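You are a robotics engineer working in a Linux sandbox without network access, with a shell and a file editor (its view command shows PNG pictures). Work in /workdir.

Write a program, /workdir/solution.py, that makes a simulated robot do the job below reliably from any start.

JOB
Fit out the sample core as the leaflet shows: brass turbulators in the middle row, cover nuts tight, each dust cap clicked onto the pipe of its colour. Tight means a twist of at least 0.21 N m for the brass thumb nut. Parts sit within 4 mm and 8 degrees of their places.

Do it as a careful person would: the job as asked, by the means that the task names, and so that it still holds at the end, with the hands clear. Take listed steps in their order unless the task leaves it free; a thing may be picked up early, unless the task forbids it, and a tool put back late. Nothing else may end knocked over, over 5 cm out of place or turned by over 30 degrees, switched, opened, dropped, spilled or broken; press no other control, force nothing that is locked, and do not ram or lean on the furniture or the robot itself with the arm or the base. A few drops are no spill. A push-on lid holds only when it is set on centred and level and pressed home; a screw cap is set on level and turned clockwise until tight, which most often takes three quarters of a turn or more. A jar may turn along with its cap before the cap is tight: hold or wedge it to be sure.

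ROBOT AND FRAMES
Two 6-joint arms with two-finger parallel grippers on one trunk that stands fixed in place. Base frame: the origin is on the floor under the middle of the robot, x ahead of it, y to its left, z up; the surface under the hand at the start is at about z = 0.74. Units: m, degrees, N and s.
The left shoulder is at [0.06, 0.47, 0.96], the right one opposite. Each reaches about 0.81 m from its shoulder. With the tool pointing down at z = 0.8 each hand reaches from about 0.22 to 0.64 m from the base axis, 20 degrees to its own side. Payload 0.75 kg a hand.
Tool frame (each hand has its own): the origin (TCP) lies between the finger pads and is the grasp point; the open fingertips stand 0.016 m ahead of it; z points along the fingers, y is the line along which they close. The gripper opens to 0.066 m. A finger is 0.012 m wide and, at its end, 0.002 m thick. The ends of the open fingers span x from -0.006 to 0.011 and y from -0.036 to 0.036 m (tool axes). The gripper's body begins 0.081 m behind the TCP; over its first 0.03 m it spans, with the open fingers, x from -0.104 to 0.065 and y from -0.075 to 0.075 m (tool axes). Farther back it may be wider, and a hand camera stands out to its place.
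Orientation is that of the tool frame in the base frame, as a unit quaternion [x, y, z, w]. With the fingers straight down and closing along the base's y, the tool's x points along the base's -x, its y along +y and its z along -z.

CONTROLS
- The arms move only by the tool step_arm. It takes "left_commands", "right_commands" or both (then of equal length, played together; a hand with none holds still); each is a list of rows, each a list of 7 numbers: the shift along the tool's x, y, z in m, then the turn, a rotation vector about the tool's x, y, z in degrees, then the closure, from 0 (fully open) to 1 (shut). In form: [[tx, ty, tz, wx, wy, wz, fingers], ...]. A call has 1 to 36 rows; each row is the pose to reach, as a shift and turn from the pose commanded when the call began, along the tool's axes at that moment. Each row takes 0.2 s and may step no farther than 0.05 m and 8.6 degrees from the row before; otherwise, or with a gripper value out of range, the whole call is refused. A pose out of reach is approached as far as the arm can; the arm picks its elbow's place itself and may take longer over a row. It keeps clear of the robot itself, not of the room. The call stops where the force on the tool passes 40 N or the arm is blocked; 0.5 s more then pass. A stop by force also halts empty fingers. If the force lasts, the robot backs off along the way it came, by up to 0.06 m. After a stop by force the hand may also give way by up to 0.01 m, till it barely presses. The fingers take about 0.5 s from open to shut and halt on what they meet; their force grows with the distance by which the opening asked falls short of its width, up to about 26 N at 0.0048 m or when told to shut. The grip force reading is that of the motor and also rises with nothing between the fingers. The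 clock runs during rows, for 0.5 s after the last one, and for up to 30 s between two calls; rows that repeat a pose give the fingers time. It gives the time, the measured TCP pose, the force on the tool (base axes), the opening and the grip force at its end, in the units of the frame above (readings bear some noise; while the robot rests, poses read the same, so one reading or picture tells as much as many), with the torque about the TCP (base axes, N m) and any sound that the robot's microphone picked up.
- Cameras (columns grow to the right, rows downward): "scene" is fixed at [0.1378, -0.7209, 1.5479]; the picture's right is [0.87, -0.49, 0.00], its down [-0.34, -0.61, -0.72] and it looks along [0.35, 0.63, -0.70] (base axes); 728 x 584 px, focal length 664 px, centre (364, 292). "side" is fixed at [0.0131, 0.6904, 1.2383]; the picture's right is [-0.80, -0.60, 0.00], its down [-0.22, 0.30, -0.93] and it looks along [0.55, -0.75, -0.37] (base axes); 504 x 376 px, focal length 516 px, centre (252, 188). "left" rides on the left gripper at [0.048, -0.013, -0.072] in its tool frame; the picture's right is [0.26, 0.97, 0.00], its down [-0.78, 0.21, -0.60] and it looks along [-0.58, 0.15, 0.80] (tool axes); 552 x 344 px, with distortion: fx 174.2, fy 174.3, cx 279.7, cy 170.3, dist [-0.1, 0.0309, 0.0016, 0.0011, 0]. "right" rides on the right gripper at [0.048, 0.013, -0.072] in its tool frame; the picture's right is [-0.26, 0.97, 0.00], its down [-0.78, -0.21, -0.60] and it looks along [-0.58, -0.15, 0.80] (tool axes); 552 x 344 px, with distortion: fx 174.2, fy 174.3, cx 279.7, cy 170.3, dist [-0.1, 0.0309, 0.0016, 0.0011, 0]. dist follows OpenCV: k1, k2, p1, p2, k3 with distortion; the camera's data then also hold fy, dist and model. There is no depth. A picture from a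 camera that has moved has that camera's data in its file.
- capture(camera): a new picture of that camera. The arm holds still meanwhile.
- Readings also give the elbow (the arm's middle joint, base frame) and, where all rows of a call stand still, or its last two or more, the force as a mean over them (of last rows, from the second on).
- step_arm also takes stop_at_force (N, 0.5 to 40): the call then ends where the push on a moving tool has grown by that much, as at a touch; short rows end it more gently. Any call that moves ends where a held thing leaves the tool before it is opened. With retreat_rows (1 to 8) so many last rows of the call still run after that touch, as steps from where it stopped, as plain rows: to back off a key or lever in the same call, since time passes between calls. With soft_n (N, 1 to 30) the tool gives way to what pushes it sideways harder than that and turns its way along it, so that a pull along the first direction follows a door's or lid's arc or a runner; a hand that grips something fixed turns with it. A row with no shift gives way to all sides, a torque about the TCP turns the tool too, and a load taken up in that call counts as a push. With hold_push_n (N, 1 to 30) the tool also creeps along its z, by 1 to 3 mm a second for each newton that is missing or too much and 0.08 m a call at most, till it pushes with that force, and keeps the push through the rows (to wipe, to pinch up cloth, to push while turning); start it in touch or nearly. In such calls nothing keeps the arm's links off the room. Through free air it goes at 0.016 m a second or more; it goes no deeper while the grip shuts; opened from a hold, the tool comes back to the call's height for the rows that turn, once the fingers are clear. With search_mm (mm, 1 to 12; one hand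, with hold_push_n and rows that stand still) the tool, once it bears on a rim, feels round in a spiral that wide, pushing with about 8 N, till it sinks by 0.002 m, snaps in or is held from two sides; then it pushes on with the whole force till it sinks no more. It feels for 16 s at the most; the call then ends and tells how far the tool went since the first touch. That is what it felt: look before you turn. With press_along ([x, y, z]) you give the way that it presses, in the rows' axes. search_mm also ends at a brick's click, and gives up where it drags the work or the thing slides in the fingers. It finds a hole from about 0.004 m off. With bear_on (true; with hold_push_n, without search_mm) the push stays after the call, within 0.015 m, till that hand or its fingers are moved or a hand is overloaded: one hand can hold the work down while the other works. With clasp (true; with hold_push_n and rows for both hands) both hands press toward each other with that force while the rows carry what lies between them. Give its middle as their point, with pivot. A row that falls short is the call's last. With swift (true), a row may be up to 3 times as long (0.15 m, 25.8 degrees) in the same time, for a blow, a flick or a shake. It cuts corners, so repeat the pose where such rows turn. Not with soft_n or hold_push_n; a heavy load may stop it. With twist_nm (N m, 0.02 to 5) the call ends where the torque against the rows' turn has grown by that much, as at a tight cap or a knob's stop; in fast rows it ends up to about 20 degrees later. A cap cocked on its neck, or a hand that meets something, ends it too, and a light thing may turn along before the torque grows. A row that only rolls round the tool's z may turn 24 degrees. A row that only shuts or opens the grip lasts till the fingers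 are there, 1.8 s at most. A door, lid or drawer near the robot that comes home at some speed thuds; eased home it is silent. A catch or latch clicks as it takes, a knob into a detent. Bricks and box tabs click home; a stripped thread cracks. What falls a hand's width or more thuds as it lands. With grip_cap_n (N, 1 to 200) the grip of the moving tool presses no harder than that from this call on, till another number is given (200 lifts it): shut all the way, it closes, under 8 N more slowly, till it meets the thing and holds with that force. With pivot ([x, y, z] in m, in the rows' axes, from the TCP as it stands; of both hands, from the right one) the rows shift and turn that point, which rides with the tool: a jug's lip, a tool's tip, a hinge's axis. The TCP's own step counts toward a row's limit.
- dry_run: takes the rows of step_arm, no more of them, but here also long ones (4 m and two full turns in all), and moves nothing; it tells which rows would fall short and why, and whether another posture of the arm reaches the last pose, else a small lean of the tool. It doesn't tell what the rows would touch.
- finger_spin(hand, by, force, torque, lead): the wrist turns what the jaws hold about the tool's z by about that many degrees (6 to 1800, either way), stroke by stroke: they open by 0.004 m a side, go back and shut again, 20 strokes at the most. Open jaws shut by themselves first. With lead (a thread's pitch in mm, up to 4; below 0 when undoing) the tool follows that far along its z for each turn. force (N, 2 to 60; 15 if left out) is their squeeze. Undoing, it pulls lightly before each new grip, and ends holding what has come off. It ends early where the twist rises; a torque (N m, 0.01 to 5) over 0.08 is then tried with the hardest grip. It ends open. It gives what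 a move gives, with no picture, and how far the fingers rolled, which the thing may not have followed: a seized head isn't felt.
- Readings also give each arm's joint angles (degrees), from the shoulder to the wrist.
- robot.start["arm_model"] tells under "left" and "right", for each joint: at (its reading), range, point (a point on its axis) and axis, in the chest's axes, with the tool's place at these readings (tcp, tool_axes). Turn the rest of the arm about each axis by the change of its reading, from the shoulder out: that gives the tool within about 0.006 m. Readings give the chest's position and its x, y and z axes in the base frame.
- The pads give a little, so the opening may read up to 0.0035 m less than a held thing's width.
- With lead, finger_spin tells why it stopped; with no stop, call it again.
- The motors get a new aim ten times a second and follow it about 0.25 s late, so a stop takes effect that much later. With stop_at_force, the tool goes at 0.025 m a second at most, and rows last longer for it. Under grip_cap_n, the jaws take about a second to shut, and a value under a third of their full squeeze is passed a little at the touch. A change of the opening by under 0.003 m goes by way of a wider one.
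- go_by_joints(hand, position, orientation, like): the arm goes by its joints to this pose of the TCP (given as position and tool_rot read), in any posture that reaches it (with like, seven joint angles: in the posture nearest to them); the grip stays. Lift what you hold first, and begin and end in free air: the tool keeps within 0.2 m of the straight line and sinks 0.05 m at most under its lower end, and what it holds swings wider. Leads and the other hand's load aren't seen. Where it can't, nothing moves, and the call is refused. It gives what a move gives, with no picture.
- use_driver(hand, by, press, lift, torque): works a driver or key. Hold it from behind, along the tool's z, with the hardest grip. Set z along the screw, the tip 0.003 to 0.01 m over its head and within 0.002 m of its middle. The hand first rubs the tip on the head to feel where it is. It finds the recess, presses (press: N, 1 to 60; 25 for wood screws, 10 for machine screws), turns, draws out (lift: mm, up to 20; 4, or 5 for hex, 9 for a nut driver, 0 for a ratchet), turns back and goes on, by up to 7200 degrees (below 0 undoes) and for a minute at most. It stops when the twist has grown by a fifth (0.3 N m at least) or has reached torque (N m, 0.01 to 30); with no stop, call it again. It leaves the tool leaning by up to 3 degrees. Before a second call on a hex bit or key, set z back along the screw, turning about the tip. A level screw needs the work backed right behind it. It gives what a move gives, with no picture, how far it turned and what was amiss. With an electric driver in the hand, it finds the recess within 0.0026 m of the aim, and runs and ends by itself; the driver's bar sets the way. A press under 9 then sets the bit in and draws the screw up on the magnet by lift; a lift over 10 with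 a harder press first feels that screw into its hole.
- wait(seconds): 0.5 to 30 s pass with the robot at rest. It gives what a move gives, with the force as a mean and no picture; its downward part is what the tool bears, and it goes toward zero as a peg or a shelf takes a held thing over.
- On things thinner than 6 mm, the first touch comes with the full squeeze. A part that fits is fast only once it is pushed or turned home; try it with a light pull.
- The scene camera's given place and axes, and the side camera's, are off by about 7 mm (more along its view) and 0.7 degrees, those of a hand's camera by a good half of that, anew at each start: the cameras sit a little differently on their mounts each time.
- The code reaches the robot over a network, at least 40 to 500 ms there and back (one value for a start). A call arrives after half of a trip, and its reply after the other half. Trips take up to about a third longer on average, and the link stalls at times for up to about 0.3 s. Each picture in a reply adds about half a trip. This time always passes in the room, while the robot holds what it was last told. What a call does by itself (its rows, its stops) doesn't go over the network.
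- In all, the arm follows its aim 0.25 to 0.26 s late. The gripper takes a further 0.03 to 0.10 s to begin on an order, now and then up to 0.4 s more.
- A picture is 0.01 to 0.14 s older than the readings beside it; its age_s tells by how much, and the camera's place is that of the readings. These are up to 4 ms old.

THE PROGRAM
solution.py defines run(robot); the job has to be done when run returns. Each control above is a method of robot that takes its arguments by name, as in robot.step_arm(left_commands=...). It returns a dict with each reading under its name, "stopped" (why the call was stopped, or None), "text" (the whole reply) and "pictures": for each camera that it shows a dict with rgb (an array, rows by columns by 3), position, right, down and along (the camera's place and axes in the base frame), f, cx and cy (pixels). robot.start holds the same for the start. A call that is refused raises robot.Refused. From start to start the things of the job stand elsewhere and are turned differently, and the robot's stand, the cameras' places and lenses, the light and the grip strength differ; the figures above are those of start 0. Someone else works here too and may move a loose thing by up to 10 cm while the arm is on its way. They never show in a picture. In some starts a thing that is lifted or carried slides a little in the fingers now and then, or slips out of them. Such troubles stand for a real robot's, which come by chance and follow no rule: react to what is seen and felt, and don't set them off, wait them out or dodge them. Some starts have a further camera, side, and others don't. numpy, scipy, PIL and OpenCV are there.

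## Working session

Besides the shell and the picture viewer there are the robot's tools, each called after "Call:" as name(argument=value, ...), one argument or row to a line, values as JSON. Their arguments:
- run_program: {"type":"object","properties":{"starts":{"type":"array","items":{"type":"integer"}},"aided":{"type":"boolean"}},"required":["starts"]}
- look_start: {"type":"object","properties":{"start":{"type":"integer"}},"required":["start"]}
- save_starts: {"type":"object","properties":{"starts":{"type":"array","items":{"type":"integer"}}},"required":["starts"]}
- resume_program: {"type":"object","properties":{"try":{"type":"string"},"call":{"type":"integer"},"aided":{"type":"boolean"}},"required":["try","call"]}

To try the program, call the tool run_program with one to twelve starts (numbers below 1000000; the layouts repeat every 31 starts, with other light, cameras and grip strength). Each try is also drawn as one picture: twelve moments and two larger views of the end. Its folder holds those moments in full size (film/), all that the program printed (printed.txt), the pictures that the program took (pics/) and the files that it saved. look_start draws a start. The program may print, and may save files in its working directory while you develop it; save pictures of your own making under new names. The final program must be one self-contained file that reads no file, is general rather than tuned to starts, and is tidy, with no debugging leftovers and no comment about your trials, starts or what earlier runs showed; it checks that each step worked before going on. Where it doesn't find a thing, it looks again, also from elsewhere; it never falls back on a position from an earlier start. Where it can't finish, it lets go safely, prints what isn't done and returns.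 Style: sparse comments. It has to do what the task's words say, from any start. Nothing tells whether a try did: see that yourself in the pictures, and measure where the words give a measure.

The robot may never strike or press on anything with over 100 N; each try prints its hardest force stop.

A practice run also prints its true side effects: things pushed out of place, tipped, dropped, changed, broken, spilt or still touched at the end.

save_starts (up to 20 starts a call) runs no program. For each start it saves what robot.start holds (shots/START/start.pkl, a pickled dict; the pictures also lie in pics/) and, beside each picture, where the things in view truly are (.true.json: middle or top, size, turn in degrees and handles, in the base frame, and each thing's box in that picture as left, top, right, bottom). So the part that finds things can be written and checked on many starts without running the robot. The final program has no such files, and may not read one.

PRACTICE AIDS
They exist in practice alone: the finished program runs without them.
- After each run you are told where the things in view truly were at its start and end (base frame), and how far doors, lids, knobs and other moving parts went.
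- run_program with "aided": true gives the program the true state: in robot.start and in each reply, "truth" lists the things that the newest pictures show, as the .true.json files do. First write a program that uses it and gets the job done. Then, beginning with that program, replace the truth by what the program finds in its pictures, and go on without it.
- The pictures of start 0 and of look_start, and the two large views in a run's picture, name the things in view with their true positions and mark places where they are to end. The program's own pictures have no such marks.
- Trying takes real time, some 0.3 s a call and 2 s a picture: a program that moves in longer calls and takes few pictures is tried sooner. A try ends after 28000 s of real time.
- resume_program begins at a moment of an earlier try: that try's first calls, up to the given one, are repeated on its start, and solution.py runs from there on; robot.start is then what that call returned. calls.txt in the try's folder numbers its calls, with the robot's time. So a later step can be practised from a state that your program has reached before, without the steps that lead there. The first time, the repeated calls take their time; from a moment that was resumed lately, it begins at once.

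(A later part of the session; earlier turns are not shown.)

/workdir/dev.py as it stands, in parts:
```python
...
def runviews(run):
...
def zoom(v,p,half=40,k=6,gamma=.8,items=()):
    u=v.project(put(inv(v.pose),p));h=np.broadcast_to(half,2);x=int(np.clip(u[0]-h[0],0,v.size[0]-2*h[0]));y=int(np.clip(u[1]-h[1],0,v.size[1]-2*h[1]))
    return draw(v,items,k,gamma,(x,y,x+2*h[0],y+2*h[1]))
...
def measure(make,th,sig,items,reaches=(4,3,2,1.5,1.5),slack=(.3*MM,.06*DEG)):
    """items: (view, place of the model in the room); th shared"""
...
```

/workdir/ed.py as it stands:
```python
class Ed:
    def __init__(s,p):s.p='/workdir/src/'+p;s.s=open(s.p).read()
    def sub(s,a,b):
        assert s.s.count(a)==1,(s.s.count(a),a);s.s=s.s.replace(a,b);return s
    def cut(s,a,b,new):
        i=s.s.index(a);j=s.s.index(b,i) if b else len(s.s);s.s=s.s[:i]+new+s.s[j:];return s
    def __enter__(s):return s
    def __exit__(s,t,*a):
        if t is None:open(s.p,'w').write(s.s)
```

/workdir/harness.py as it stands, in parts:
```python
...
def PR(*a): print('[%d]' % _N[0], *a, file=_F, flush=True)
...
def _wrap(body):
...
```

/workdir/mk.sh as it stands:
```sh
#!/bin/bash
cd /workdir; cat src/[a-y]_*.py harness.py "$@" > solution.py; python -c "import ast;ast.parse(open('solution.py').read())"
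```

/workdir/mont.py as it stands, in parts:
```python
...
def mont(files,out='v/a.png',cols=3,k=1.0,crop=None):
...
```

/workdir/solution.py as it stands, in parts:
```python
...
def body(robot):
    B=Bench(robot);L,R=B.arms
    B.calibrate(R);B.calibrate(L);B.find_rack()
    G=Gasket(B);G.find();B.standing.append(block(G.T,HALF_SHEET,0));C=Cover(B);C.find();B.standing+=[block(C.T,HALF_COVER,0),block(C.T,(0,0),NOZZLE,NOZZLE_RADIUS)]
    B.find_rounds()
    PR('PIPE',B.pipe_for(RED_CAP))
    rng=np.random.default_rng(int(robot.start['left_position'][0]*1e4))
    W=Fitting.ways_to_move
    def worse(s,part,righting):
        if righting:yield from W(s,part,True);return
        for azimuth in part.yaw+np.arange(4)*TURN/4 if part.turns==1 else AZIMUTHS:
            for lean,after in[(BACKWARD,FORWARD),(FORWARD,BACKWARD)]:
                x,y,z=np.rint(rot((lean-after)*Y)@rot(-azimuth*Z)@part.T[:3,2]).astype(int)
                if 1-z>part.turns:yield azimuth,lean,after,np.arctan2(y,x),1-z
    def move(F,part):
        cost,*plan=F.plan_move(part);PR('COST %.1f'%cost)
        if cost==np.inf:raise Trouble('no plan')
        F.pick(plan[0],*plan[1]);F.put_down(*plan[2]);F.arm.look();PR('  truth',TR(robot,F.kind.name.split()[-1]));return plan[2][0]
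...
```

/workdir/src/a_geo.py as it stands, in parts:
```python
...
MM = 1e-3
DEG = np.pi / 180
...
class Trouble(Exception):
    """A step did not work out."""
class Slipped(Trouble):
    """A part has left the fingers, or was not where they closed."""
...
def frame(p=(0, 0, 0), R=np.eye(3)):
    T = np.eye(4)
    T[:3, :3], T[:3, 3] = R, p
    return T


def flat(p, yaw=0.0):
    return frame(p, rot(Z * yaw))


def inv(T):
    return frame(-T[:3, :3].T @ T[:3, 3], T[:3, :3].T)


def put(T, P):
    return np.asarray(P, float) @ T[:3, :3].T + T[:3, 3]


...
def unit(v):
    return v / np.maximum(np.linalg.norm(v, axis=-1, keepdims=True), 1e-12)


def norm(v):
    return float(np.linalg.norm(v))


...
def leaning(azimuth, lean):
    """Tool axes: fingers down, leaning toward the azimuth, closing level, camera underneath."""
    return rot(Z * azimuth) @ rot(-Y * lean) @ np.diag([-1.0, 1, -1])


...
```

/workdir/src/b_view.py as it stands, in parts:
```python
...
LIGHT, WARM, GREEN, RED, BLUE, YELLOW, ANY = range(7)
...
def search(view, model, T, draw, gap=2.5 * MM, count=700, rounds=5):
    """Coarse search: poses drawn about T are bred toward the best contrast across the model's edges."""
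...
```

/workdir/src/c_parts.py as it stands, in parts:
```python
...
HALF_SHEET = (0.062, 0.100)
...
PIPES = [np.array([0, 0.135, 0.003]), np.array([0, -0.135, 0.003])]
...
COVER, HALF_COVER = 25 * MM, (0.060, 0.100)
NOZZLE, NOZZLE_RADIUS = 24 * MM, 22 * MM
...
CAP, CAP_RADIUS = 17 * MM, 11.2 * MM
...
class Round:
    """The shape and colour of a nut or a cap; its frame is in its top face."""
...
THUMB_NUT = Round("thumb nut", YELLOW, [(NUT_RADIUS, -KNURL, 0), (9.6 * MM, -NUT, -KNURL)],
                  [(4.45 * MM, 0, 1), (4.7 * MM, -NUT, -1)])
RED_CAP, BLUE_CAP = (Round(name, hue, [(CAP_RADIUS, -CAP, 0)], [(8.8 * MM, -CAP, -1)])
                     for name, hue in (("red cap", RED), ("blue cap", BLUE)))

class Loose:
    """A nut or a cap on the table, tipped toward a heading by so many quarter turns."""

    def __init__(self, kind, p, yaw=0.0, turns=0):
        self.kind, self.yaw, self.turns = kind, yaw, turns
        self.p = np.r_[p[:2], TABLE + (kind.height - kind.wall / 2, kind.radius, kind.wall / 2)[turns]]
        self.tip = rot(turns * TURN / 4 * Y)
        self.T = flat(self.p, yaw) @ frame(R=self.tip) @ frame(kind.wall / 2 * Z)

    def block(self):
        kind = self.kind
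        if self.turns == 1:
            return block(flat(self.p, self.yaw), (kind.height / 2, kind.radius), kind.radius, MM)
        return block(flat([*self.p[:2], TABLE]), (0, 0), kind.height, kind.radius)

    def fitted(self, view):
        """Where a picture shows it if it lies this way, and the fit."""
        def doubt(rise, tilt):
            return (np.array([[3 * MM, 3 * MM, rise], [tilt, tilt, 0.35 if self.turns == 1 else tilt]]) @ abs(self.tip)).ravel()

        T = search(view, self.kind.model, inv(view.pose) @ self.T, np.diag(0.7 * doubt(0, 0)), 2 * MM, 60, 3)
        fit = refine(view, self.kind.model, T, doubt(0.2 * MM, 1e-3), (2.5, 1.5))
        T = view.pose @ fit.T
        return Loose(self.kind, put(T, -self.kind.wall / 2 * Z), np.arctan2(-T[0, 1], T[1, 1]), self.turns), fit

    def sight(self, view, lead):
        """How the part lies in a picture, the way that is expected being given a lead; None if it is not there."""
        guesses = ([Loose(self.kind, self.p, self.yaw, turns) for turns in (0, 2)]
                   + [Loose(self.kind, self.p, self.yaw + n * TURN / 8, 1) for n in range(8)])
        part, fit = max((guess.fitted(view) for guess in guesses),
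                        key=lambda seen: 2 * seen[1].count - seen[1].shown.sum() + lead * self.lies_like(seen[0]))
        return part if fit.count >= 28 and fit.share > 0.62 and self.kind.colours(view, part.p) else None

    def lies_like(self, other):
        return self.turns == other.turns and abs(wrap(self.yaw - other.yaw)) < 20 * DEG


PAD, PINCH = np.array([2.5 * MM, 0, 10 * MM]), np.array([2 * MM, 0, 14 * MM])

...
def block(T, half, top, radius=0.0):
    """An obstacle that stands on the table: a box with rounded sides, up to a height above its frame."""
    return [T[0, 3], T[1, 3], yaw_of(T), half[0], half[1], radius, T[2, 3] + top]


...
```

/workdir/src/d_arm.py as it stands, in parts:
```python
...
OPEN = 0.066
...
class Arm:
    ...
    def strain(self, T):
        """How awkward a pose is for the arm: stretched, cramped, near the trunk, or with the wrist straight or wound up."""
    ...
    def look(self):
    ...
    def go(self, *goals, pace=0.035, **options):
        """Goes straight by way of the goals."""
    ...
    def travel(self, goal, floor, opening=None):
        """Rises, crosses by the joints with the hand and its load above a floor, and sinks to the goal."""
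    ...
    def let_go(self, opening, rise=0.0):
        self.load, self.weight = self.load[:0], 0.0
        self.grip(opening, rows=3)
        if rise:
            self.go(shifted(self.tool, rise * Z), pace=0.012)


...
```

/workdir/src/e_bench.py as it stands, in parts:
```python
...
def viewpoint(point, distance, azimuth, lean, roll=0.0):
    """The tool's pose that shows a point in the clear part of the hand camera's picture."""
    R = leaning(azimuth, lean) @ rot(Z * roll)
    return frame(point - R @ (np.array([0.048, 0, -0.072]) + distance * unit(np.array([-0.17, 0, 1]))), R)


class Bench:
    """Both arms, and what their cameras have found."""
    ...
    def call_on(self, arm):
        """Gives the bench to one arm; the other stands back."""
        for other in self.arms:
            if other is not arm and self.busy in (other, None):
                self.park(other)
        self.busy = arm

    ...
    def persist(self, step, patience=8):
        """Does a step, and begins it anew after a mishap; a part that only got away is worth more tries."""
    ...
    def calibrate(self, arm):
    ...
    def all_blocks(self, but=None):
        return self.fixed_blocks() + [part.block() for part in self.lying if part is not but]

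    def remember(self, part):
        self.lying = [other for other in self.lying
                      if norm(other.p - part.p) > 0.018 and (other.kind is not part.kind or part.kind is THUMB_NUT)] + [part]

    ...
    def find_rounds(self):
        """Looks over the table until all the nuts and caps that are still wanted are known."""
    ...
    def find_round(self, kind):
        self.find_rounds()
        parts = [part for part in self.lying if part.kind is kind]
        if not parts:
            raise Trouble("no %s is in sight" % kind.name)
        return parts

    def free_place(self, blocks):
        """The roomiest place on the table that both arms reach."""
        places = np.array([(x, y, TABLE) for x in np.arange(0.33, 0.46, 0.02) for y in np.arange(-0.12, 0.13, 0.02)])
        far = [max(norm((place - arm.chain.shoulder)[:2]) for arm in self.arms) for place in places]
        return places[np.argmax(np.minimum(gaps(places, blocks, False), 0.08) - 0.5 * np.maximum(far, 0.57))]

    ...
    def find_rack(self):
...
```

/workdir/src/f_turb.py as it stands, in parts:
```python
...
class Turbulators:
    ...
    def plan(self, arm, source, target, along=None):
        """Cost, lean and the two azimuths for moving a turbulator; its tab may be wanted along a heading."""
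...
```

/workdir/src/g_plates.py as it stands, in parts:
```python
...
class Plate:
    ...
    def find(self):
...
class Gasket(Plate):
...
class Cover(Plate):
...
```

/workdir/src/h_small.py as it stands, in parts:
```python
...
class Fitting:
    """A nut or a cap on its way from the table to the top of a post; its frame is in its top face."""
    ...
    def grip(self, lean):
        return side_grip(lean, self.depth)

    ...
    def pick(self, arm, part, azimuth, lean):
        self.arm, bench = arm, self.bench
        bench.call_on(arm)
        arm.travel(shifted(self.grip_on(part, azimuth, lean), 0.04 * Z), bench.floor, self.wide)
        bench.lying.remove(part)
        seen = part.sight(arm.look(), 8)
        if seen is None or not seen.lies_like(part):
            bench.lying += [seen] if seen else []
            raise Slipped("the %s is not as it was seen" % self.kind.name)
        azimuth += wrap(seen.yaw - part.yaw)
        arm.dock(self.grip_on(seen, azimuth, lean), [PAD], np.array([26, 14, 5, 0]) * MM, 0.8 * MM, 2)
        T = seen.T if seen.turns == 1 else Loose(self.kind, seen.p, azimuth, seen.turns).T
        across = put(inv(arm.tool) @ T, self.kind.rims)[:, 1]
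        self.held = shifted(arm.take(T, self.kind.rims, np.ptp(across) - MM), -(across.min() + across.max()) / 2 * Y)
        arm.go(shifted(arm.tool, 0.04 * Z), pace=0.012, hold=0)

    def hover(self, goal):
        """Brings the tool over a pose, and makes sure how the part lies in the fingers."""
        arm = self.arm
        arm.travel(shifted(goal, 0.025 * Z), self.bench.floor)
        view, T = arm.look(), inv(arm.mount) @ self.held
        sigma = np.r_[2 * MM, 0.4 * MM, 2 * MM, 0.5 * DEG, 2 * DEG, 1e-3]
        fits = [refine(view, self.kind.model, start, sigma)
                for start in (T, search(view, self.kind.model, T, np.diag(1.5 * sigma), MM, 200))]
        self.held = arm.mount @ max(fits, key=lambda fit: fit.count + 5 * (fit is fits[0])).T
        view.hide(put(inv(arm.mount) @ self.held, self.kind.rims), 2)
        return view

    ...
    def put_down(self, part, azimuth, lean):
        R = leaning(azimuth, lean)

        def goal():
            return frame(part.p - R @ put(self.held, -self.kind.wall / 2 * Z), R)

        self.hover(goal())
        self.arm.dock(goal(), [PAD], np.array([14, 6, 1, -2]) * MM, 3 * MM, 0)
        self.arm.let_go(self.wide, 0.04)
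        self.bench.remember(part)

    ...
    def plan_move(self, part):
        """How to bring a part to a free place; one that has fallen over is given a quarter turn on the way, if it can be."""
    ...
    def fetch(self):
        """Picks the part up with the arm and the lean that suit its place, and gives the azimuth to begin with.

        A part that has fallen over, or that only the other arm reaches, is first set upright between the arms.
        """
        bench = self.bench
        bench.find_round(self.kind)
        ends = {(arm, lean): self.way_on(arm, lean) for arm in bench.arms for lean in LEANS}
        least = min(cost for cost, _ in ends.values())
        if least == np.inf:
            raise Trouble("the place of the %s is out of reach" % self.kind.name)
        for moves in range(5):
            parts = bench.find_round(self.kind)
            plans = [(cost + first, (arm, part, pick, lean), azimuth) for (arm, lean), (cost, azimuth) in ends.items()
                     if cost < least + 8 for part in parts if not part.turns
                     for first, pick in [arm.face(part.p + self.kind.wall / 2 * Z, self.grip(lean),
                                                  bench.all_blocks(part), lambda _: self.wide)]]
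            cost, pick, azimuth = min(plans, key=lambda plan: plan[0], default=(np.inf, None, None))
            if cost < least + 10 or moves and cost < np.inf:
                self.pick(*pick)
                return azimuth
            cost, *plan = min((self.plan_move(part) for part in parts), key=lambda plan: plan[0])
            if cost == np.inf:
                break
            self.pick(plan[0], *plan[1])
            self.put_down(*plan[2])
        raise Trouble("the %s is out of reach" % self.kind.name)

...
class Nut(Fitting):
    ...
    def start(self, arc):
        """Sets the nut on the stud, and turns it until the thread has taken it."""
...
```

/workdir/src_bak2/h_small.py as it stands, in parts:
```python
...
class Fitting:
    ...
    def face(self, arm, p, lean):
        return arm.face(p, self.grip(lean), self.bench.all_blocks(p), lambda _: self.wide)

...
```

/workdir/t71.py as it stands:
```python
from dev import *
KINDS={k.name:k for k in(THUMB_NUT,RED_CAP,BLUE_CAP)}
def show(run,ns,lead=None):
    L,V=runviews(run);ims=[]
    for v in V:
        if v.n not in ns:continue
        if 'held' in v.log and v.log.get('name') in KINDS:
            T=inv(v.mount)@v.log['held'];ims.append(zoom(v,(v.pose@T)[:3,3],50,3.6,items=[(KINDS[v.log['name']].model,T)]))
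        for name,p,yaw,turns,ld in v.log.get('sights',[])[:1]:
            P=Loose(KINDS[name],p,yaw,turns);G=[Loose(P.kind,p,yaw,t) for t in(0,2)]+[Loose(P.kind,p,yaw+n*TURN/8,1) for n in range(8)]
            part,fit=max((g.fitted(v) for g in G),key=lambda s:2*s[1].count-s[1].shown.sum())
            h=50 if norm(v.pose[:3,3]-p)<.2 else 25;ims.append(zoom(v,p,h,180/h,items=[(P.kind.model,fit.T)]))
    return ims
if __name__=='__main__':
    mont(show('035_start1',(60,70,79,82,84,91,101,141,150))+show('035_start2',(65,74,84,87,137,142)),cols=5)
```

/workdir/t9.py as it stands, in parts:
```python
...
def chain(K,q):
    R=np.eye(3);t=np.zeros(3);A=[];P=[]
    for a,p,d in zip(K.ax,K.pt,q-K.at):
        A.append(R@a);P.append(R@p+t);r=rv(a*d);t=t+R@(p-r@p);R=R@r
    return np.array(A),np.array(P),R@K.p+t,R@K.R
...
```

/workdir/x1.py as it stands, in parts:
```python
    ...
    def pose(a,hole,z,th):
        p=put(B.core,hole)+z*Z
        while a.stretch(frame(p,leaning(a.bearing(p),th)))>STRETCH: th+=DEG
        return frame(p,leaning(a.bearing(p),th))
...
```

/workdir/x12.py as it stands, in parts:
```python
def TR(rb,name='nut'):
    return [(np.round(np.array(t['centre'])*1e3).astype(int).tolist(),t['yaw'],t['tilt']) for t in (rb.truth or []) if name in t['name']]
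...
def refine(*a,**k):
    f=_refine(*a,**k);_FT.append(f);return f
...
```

View /workdir/v/a.png

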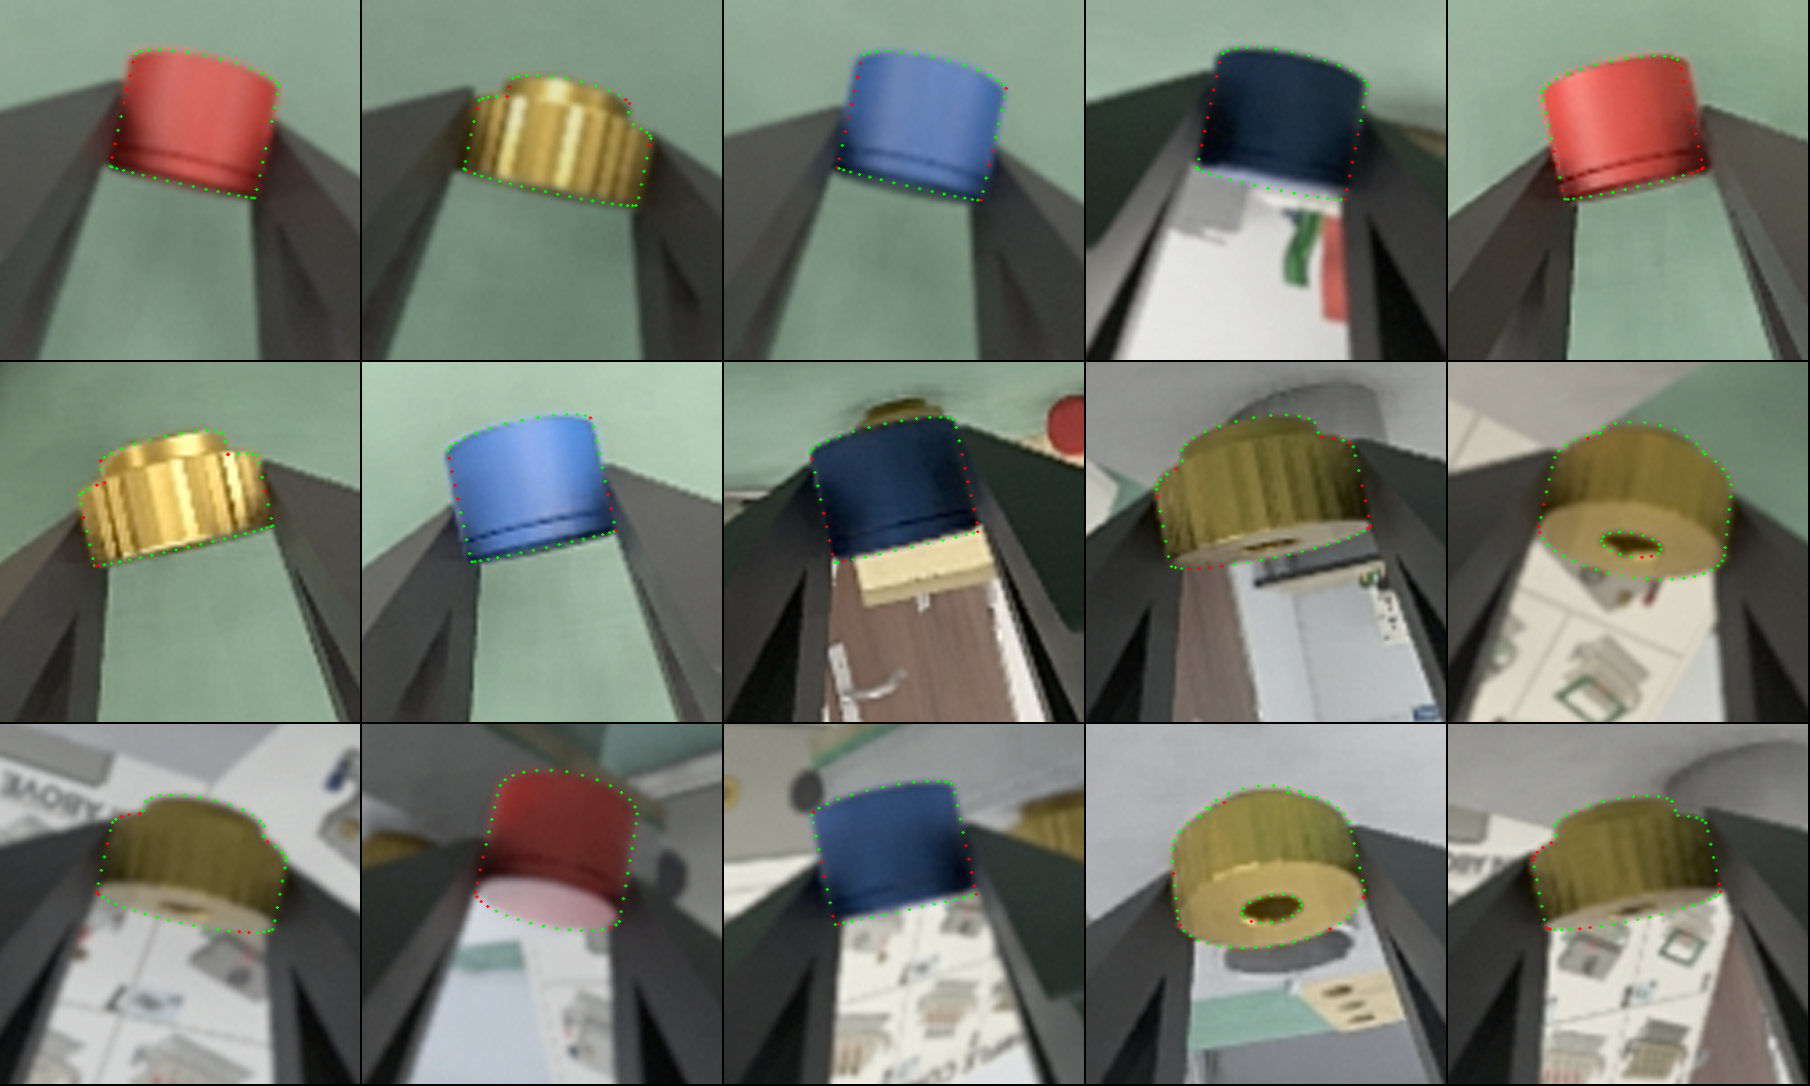

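```bash
cd /workdir; cat > t73.py <<'E'
from t71 import *
import re
src=open('src/c_parts.py').read()
i=src.index('class Loose');j=src.index('PAD, PINCH')
def variant(rs,rr,tilt):
    g=dict(globals());exec(src[i:j].replace('doubt(0, 0)','doubt(%g, 0)'%rs).replace('doubt(0.2 * MM, 1e-3)','doubt(%g, %g)'%(rr,tilt)).replace('self.turns), fit','self.turns), fit, put(T,-self.kind.wall/2*Z)'),g);return g['Loose']
VS=[variant(0,.2*MM,1e-3),variant(1.2*MM,1.2*MM,1e-3),variant(1.2*MM,1.2*MM,.01)]
for run in ['035_start1','035_start2']:
    L,V=runviews(run)
    for v in V:
        for name,p,yaw,turns,ld in v.log.get('sights',[])[:1]:
            if norm(v.pose[:3,3]-p)>.2:continue
            o=''
            for C in VS:
                _,f,P=C(KINDS[name],p,yaw,turns).fitted(v);o+=' | %d/%d %s'%(f.count,f.shown.sum(),(P-p)*1e3)
            print(run[4:],v.n,name[:3],turns,o)
            if v.n==84 and name=='red cap':
                mk=lambda th:Round('',RED,[(th[0],-th[1],0)],[(th[2],-th[1],-1)]).model
                th,Ts,q,sd=measure(mk,[CAP_RADIUS,CAP,8.8*MM],[.05*MM,.05*MM,2*MM],[(v,v.pose@f.T)],slack=(2*MM,.3*DEG));print(th*1e3,q,(put(v.pose@Ts[0],-CAP/2*Z)-p)*1e3)
                im=zoom(v,p,40,6,items=[(mk(th),Ts[0])]);mont([im,zoom(v,p,40,6,items=[(RED_CAP.model,f.T)])],cols=2)
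E
python t73.py| sed -e 's/  */ /g' -e 's/\[ /[/g'
```

```text
start1 60 red 0 | 47/47 [-0.26 -0.57 -0.04] | 46/47 [0. -0.55 -0.22] | 46/47 [-0.02 -0.55 -0.2 ]
start1 84 red 1 | 35/63 [0.53 2.64 0.05] | 48/63 [-0.48 1.32 0.98] | 48/63 [-0.51 1.28 1. ]
[11.23 16.99 8.76] (np.float64(0.31), 64) [-1.04 0.6 1.41]
start1 91 thu 0 | 57/69 [-0.44 -0.94 0.01] | 56/69 [-0.43 -0.93 0. ] | 56/69 [-0.45 -0.94 0.01]
start1 118 blu 0 | 47/47 [0.85 -2.15 -0.03] | 47/47 [1.29 -2.05 -0.37] | 47/47 [1.28 -2.05 -0.35]
start1 141 blu 1 | 46/47 [2.7 -0.33 0.01] | 46/47 [2.78 -0.3 0.57] | 46/47 [2.78 -0.3 0.57]
start2 65 red 0 | 36/47 [-1.98 0.12 0. ] | 47/47 [-0.76 -0.02 -1.02] | 47/47 [-0.77 -0.02 -1. ]
start2 91 thu 0 | 57/70 [-1.23 -0.09 0.03] | 57/70 [-1.28 -0.11 0.06] | 57/70 [-1.23 -0.09 0.04]
start2 117 blu 0 | 47/47 [-1.07 -0.41 -0.06] | 47/47 [-0.76 0.19 -0.48] | 47/47 [-0.77 0.18 -0.46]
start2 142 blu 1 | 44/44 [-0.24 2.22 -0. ] | 44/44 [-0.25 2.22 0.03] | 44/44 [-0.25 2.22 0.03]
```

View /workdir/v/a.png

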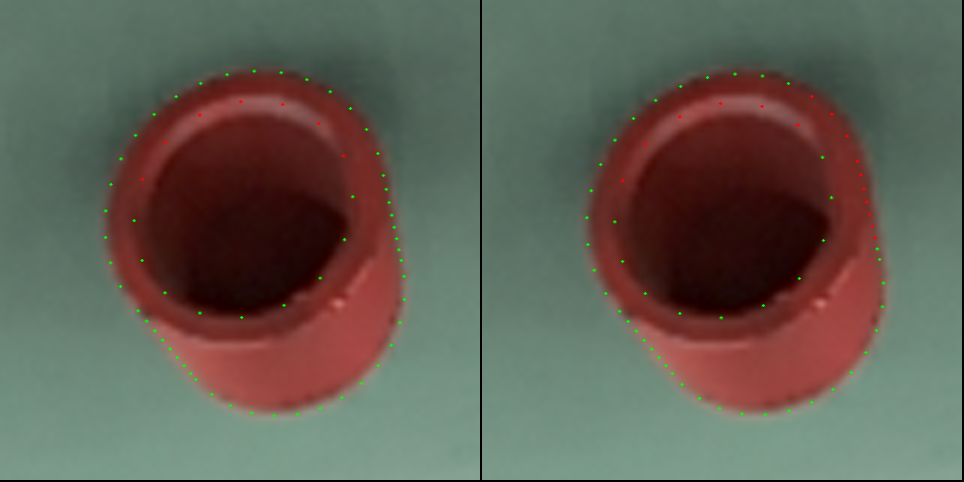

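```bash
cd /workdir; python - <<'E'
from ed import Ed
with Ed('c_parts.py') as e:
    e.sub("[(8.8 * MM, -CAP, -1)]","[(8.3 * MM, 0.8 * MM - CAP, -1)]")
    e.cut('        def doubt(rise, tilt):','        T = view.pose @ fit.T\n        return Loose','''        doubt = (np.array([[3 * MM, 3 * MM, 1.4 * MM], [1e-3, 1e-3, 0.35 if self.turns == 1 else 1e-3]]) @ abs(self.tip)).ravel()
        T = search(view, self.kind.model, inv(view.pose) @ self.T, np.diag(0.7 * doubt), 1.6 * MM, 80, 4)
        fit = refine(view, self.kind.model, T, doubt, (3, 2, 1.5))
''')
with Ed('e_bench.py') as e:
    e.sub('''    def free_place(''','''    def examine(self, part):
        """Makes sure how a fallen part lies, by a close look at one of its ends."""
        def askance(azimuth):
            return 6 * np.sin(azimuth - part.yaw) ** 2 * (part.turns == 1)

        options = [(*arm.face(part.p, pose, self.all_blocks(), lambda _: OPEN, askance), arm, pose) for arm in self.arms
                   for lean in np.array([30, 15, 45]) * DEG for pose in [viewpoint(0 * Z, 0.15, 0, lean)]]
        cost, azimuth, arm, pose = min(options, key=lambda option: option[0] + (option[2] is not self.busy))
        if cost == np.inf:
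            return part
        self.call_on(arm)
        arm.travel(flat(part.p, azimuth) @ pose, self.floor)
        return self.confirm(part, arm.look(), False)

    def confirm(self, part, view, unchanged):
        """Notes how a picture shows a known part."""
        self.lying.remove(part)
        seen = part.sight(view, 8)
        if seen:
            self.remember(seen)
        if not seen or unchanged and not seen.lies_like(part):
            raise Slipped("the %s is not as it was seen" % part.kind.name)
        return seen

    def free_place(''')
with Ed('h_small.py') as e:
    e.cut('        bench.lying.remove(part)','        azimuth += wrap','''        seen = bench.confirm(part, arm.look(), True)
        bench.lying.remove(seen)
''')
    e.sub('''        sigma = np.r_[2 * MM, 0.4 * MM, 2 * MM, 0.5 * DEG, 2 * DEG, 1e-3]
''','''        across = np.maximum(1 - unit(inv(T)[:3, 3]) ** 2, 0.25)
        sigma = np.r_[across * (2 * MM, 0.4 * MM, 2 * MM), 0.5 * DEG, 2 * DEG, 1e-3]
''')
    e.sub('''            cost, *plan = min((self.plan_move(part) for part in parts), key=lambda plan: plan[0])
''','''            parts = [bench.examine(part) if part.turns else part for part in parts]
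            cost, *plan = min((self.plan_move(part) for part in parts), key=lambda plan: plan[0])
''')
    e.sub("np.array([14, 6, 1, -2]) * MM, 3 * MM, 0)","np.array([14, 6, 1, -2, -3]) * MM, 3 * MM, 0)")
E
cat > x19.py <<'E'
def body(robot):
    B=Bench(robot);L,R=B.arms
    B.calibrate(R);B.calibrate(L);B.find_rack()
    G=Gasket(B);G.find();B.standing.append(block(G.T,HALF_SHEET,0));C=Cover(B);C.find();B.standing+=[block(C.T,HALF_COVER,0),block(C.T,(0,0),NOZZLE,NOZZLE_RADIUS)]
    B.find_rounds()
    rng=np.random.default_rng(int(robot.start['left_position'][0]*1e4))
    def move(F,part):
        cost,*plan=F.plan_move(part);PR('COST %.1f'%cost)
        if cost==np.inf:raise Trouble('no plan')
        F.pick(plan[0],*plan[1]);F.put_down(*plan[2]);F.arm.look();PR('  truth',TR(robot,F.kind.name.split()[-1]));return plan[2][0]
    for kind in(RED_CAP,THUMB_NUT,BLUE_CAP,THUMB_NUT):
        F=Fitting(B,kind,PIPES[0]);F.depth=10.5*MM if kind is THUMB_NUT else 9*MM
        def right():
            while True:
                part=max(B.find_round(kind),key=lambda p:p.turns)
                if not part.turns:return
                part=B.examine(part)
                if part.turns:move(F,part)
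        def drop():
            part=B.find_round(kind)[0];lean=54*DEG;arm=min(B.arms,key=lambda a:norm(part.p-a.chain.shoulder))
            c,az=arm.face(part.p,F.grip(lean),B.all_blocks(part),lambda _:F.wide)
            F.pick(arm,part,az,lean);T=arm.tool;c=put(T,PAD);R=leaning(az,lean-rng.uniform(50,75)*DEG)
            goal=frame(c-R@PAD-.01*Z,R)
            if arm.strain(goal)<20:arm.go(goal)
            arm.let_go(.05,.03);PR('DROPPED')
        try:
            B.persist(drop);B.persist(right);PR('RIGHTED',TR(robot,kind.name.split()[-1]))
        except Trouble as e:PR('FAILED',e)
run=_wrap(body)
E
./mk.sh x12.py x19.py
```

```text
(no output)
```

Call:
run_program(
  starts=[0,1,2,6],
  aided=true,
)

```text
start 0: the program ran to its end; ended at 105 s after 63 calls; force stops 0; side effects: none; picture: runs/036_start0/film.png
truly, at the start (base frame, m): steel turbulator middle [0.429, 0.25, 0.786], turned -86.0 degrees; steel turbulator middle [0.447, 0.172, 0.786], turned -77.0 degrees; steel turbulator middle [0.473, 0.261, 0.786], turned -68.0 degrees; steel turbulator middle [0.483, 0.222, 0.786], turned -86.0 degrees; steel turbulator middle [0.527, 0.232, 0.786], turned -77.0 degrees; steel turbulator middle [0.537, 0.194, 0.786], turned -68.0 degrees; steel turbulator middle [0.563, 0.282, 0.786], turned -86.0 degrees; steel turbulator middle [0.572, 0.243, 0.786], turned -77.0 degrees; brass turbulator middle [0.438, 0.211, 0.786], turned -68.0 degrees; brass turbulator middle [0.492, 0.183, 0.786], turned -86.0 degrees; brass turbulator middle [0.518, 0.271, 0.786], turned -77.0 degrees; header gasket middle [0.502, -0.328, 0.757], turned -75.0 degrees; header cover middle [0.675, -0.349, 0.765], turned -96.0 degrees; brass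 thumb nut middle [0.377, -0.04, 0.747], turned -120.0 degrees; brass thumb nut middle [0.282, -0.318, 0.747], turned -72.0 degrees; red dust cap middle [0.322, -0.043, 0.748], turned -20.0 degrees
truly, at the end (base frame, m): steel turbulator middle [0.429, 0.25, 0.786], turned -86.0 degrees; steel turbulator middle [0.447, 0.172, 0.786], turned -77.0 degrees; steel turbulator middle [0.473, 0.261, 0.786], turned -68.0 degrees; steel turbulator middle [0.483, 0.222, 0.786], turned -86.0 degrees; steel turbulator middle [0.527, 0.232, 0.786], turned -77.0 degrees; steel turbulator middle [0.537, 0.194, 0.786], turned -68.0 degrees; steel turbulator middle [0.563, 0.282, 0.786], turned -86.0 degrees; steel turbulator middle [0.572, 0.243, 0.786], turned -77.0 degrees; brass turbulator middle [0.438, 0.211, 0.786], turned -68.0 degrees; brass turbulator middle [0.492, 0.183, 0.786], turned -86.0 degrees; brass turbulator middle [0.518, 0.271, 0.786], turned -77.0 degrees; header gasket middle [0.502, -0.328, 0.757], turned -75.0 degrees; header cover middle [0.675, -0.349, 0.765], turned -96.0 degrees; brass thumb nut middle [0.377, -0.04, 0.747], turned -120.0 degrees; brass thumb nut middle [0.282, -0.318, 0.747], turned -72.0 degrees; red dust cap middle [0.322, -0.043, 0.748], turned -20.0 degrees
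TypeError: unsupported operand type(s) for /: 'NoneType' and 'float'

start 1: the program ran to its end; ended at 87 s after 55 calls; force stops 0; side effects: none; picture: runs/036_start1/film.png
truly, at the start (base frame, m): steel turbulator middle [0.524, 0.37, 0.786], turned -126.0 degrees; steel turbulator middle [0.488, 0.299, 0.786], turned -117.0 degrees; steel turbulator middle [0.565, 0.349, 0.786], turned -108.0 degrees; steel turbulator middle [0.547, 0.314, 0.786], turned -126.0 degrees; steel turbulator middle [0.588, 0.293, 0.786], turned -117.0 degrees; steel turbulator middle [0.569, 0.257, 0.786], turned -108.0 degrees; steel turbulator middle [0.647, 0.307, 0.786], turned -126.0 degrees; steel turbulator middle [0.629, 0.272, 0.786], turned -117.0 degrees; brass turbulator middle [0.506, 0.335, 0.786], turned -108.0 degrees; brass turbulator middle [0.528, 0.278, 0.786], turned -126.0 degrees; brass turbulator middle [0.606, 0.328, 0.786], turned -117.0 degrees; header gasket middle [0.491, -0.239, 0.757], turned -97.0 degrees; header cover middle [0.691, -0.302, 0.765], turned -101.0 degrees; brass thumb nut middle [0.435, 0.08, 0.747], turned -119.0 degrees; brass thumb nut middle [0.474, 0.023, 0.747], turned -140.0 degrees; red dust cap middle [0.388, -0.009, 0.748], turned -151.0 degrees
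truly, at the end (base frame, m): steel turbulator middle [0.524, 0.37, 0.786], turned -126.0 degrees; steel turbulator middle [0.488, 0.299, 0.786], turned -117.0 degrees; steel turbulator middle [0.565, 0.349, 0.786], turned -108.0 degrees; steel turbulator middle [0.547, 0.314, 0.786], turned -126.0 degrees; steel turbulator middle [0.588, 0.293, 0.786], turned -117.0 degrees; steel turbulator middle [0.569, 0.257, 0.786], turned -108.0 degrees; steel turbulator middle [0.647, 0.307, 0.786], turned -126.0 degrees; steel turbulator middle [0.629, 0.272, 0.786], turned -117.0 degrees; brass turbulator middle [0.506, 0.335, 0.786], turned -108.0 degrees; brass turbulator middle [0.528, 0.278, 0.786], turned -126.0 degrees; brass turbulator middle [0.606, 0.328, 0.786], turned -117.0 degrees; header gasket middle [0.491, -0.239, 0.757], turned -97.0 degrees; header cover middle [0.691, -0.302, 0.765], turned -101.0 degrees; brass thumb nut middle [0.435, 0.08, 0.747], turned -119.0 degrees; brass thumb nut middle [0.474, 0.023, 0.747], turned -140.0 degrees; red dust cap middle [0.388, -0.009, 0.748], turned -151.0 degrees
TypeError: unsupported operand type(s) for /: 'NoneType' and 'float'

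start 2: the program ran to its end; ended at 108 s after 60 calls; force stops 0; side effects: none; picture: runs/036_start2/film.png
truly, at the start (base frame, m): steel turbulator middle [0.369, 0.243, 0.786], turned -122.0 degrees; steel turbulator middle [0.338, 0.169, 0.786], turned -113.0 degrees; steel turbulator middle [0.411, 0.226, 0.786], turned -104.0 degrees; steel turbulator middle [0.396, 0.189, 0.786], turned -122.0 degrees; steel turbulator middle [0.438, 0.171, 0.786], turned -113.0 degrees; steel turbulator middle [0.423, 0.134, 0.786], turned -104.0 degrees; steel turbulator middle [0.496, 0.19, 0.786], turned -122.0 degrees; steel turbulator middle [0.481, 0.153, 0.786], turned -113.0 degrees; brass turbulator middle [0.353, 0.206, 0.786], turned -104.0 degrees; brass turbulator middle [0.38, 0.152, 0.786], turned -122.0 degrees; brass turbulator middle [0.454, 0.208, 0.786], turned -113.0 degrees; header gasket middle [0.44, -0.384, 0.757], turned -103.0 degrees; header cover middle [0.645, -0.34, 0.765], turned -80.0 degrees; brass thumb nut middle [0.37, -0.039, 0.747], turned -110.0 degrees; brass thumb nut middle [0.407, -0.144, 0.747], turned -46.0 degrees; red dust cap middle [0.396, 0.021, 0.748], turned -54.0 degrees
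truly, at the end (base frame, m): steel turbulator middle [0.369, 0.243, 0.786], turned -122.0 degrees; steel turbulator middle [0.338, 0.169, 0.786], turned -113.0 degrees; steel turbulator middle [0.411, 0.226, 0.786], turned -104.0 degrees; steel turbulator middle [0.396, 0.189, 0.786], turned -122.0 degrees; steel turbulator middle [0.438, 0.171, 0.786], turned -113.0 degrees; steel turbulator middle [0.423, 0.134, 0.786], turned -104.0 degrees; steel turbulator middle [0.496, 0.19, 0.786], turned -122.0 degrees; steel turbulator middle [0.481, 0.153, 0.786], turned -113.0 degrees; brass turbulator middle [0.353, 0.206, 0.786], turned -104.0 degrees; brass turbulator middle [0.38, 0.152, 0.786], turned -122.0 degrees; brass turbulator middle [0.454, 0.208, 0.786], turned -113.0 degrees; header gasket middle [0.44, -0.384, 0.757], turned -103.0 degrees; header cover middle [0.645, -0.34, 0.765], turned -80.0 degrees; brass thumb nut middle [0.37, -0.039, 0.747], turned -110.0 degrees; brass thumb nut middle [0.407, -0.144, 0.747], turned -46.0 degrees; red dust cap middle [0.396, 0.021, 0.748], turned -54.0 degrees
TypeError: unsupported operand type(s) for /: 'NoneType' and 'float'

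start 6: the program ran to its end; ended at 94 s after 60 calls; force stops 0; side effects: none; picture: runs/036_start6/film.png
truly, at the start (base frame, m): steel turbulator middle [0.447, 0.228, 0.786], turned -71.0 degrees; steel turbulator middle [0.485, 0.158, 0.786], turned -62.0 degrees; steel turbulator middle [0.488, 0.25, 0.786], turned -53.0 degrees; steel turbulator middle [0.506, 0.215, 0.786], turned -71.0 degrees; steel turbulator middle [0.547, 0.237, 0.786], turned -62.0 degrees; steel turbulator middle [0.566, 0.201, 0.786], turned -53.0 degrees; steel turbulator middle [0.569, 0.294, 0.786], turned -71.0 degrees; steel turbulator middle [0.587, 0.258, 0.786], turned -62.0 degrees; brass turbulator middle [0.466, 0.193, 0.786], turned -53.0 degrees; brass turbulator middle [0.525, 0.18, 0.786], turned -71.0 degrees; brass turbulator middle [0.528, 0.272, 0.786], turned -62.0 degrees; header gasket middle [0.48, -0.363, 0.757], turned -92.0 degrees; header cover middle [0.632, -0.323, 0.765], turned -89.0 degrees; brass thumb nut middle [0.261, -0.18, 0.747], turned -85.0 degrees; brass thumb nut middle [0.387, -0.047, 0.747], turned -104.0 degrees; red dust cap middle [0.337, -0.161, 0.748], turned 36.0 degrees
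truly, at the end (base frame, m): steel turbulator middle [0.447, 0.228, 0.786], turned -71.0 degrees; steel turbulator middle [0.485, 0.158, 0.786], turned -62.0 degrees; steel turbulator middle [0.488, 0.25, 0.786], turned -53.0 degrees; steel turbulator middle [0.506, 0.215, 0.786], turned -71.0 degrees; steel turbulator middle [0.547, 0.237, 0.786], turned -62.0 degrees; steel turbulator middle [0.566, 0.201, 0.786], turned -53.0 degrees; steel turbulator middle [0.569, 0.294, 0.786], turned -71.0 degrees; steel turbulator middle [0.587, 0.258, 0.786], turned -62.0 degrees; brass turbulator middle [0.466, 0.193, 0.786], turned -53.0 degrees; brass turbulator middle [0.525, 0.18, 0.786], turned -71.0 degrees; brass turbulator middle [0.528, 0.272, 0.786], turned -62.0 degrees; header gasket middle [0.48, -0.363, 0.757], turned -92.0 degrees; header cover middle [0.632, -0.323, 0.765], turned -89.0 degrees; brass thumb nut middle [0.261, -0.18, 0.747], turned -85.0 degrees; brass thumb nut middle [0.387, -0.047, 0.747], turned -104.0 degrees; red dust cap middle [0.337, -0.161, 0.748], turned 36.0 degrees
TypeError: unsupported operand type(s) for /: 'NoneType' and 'float'
```

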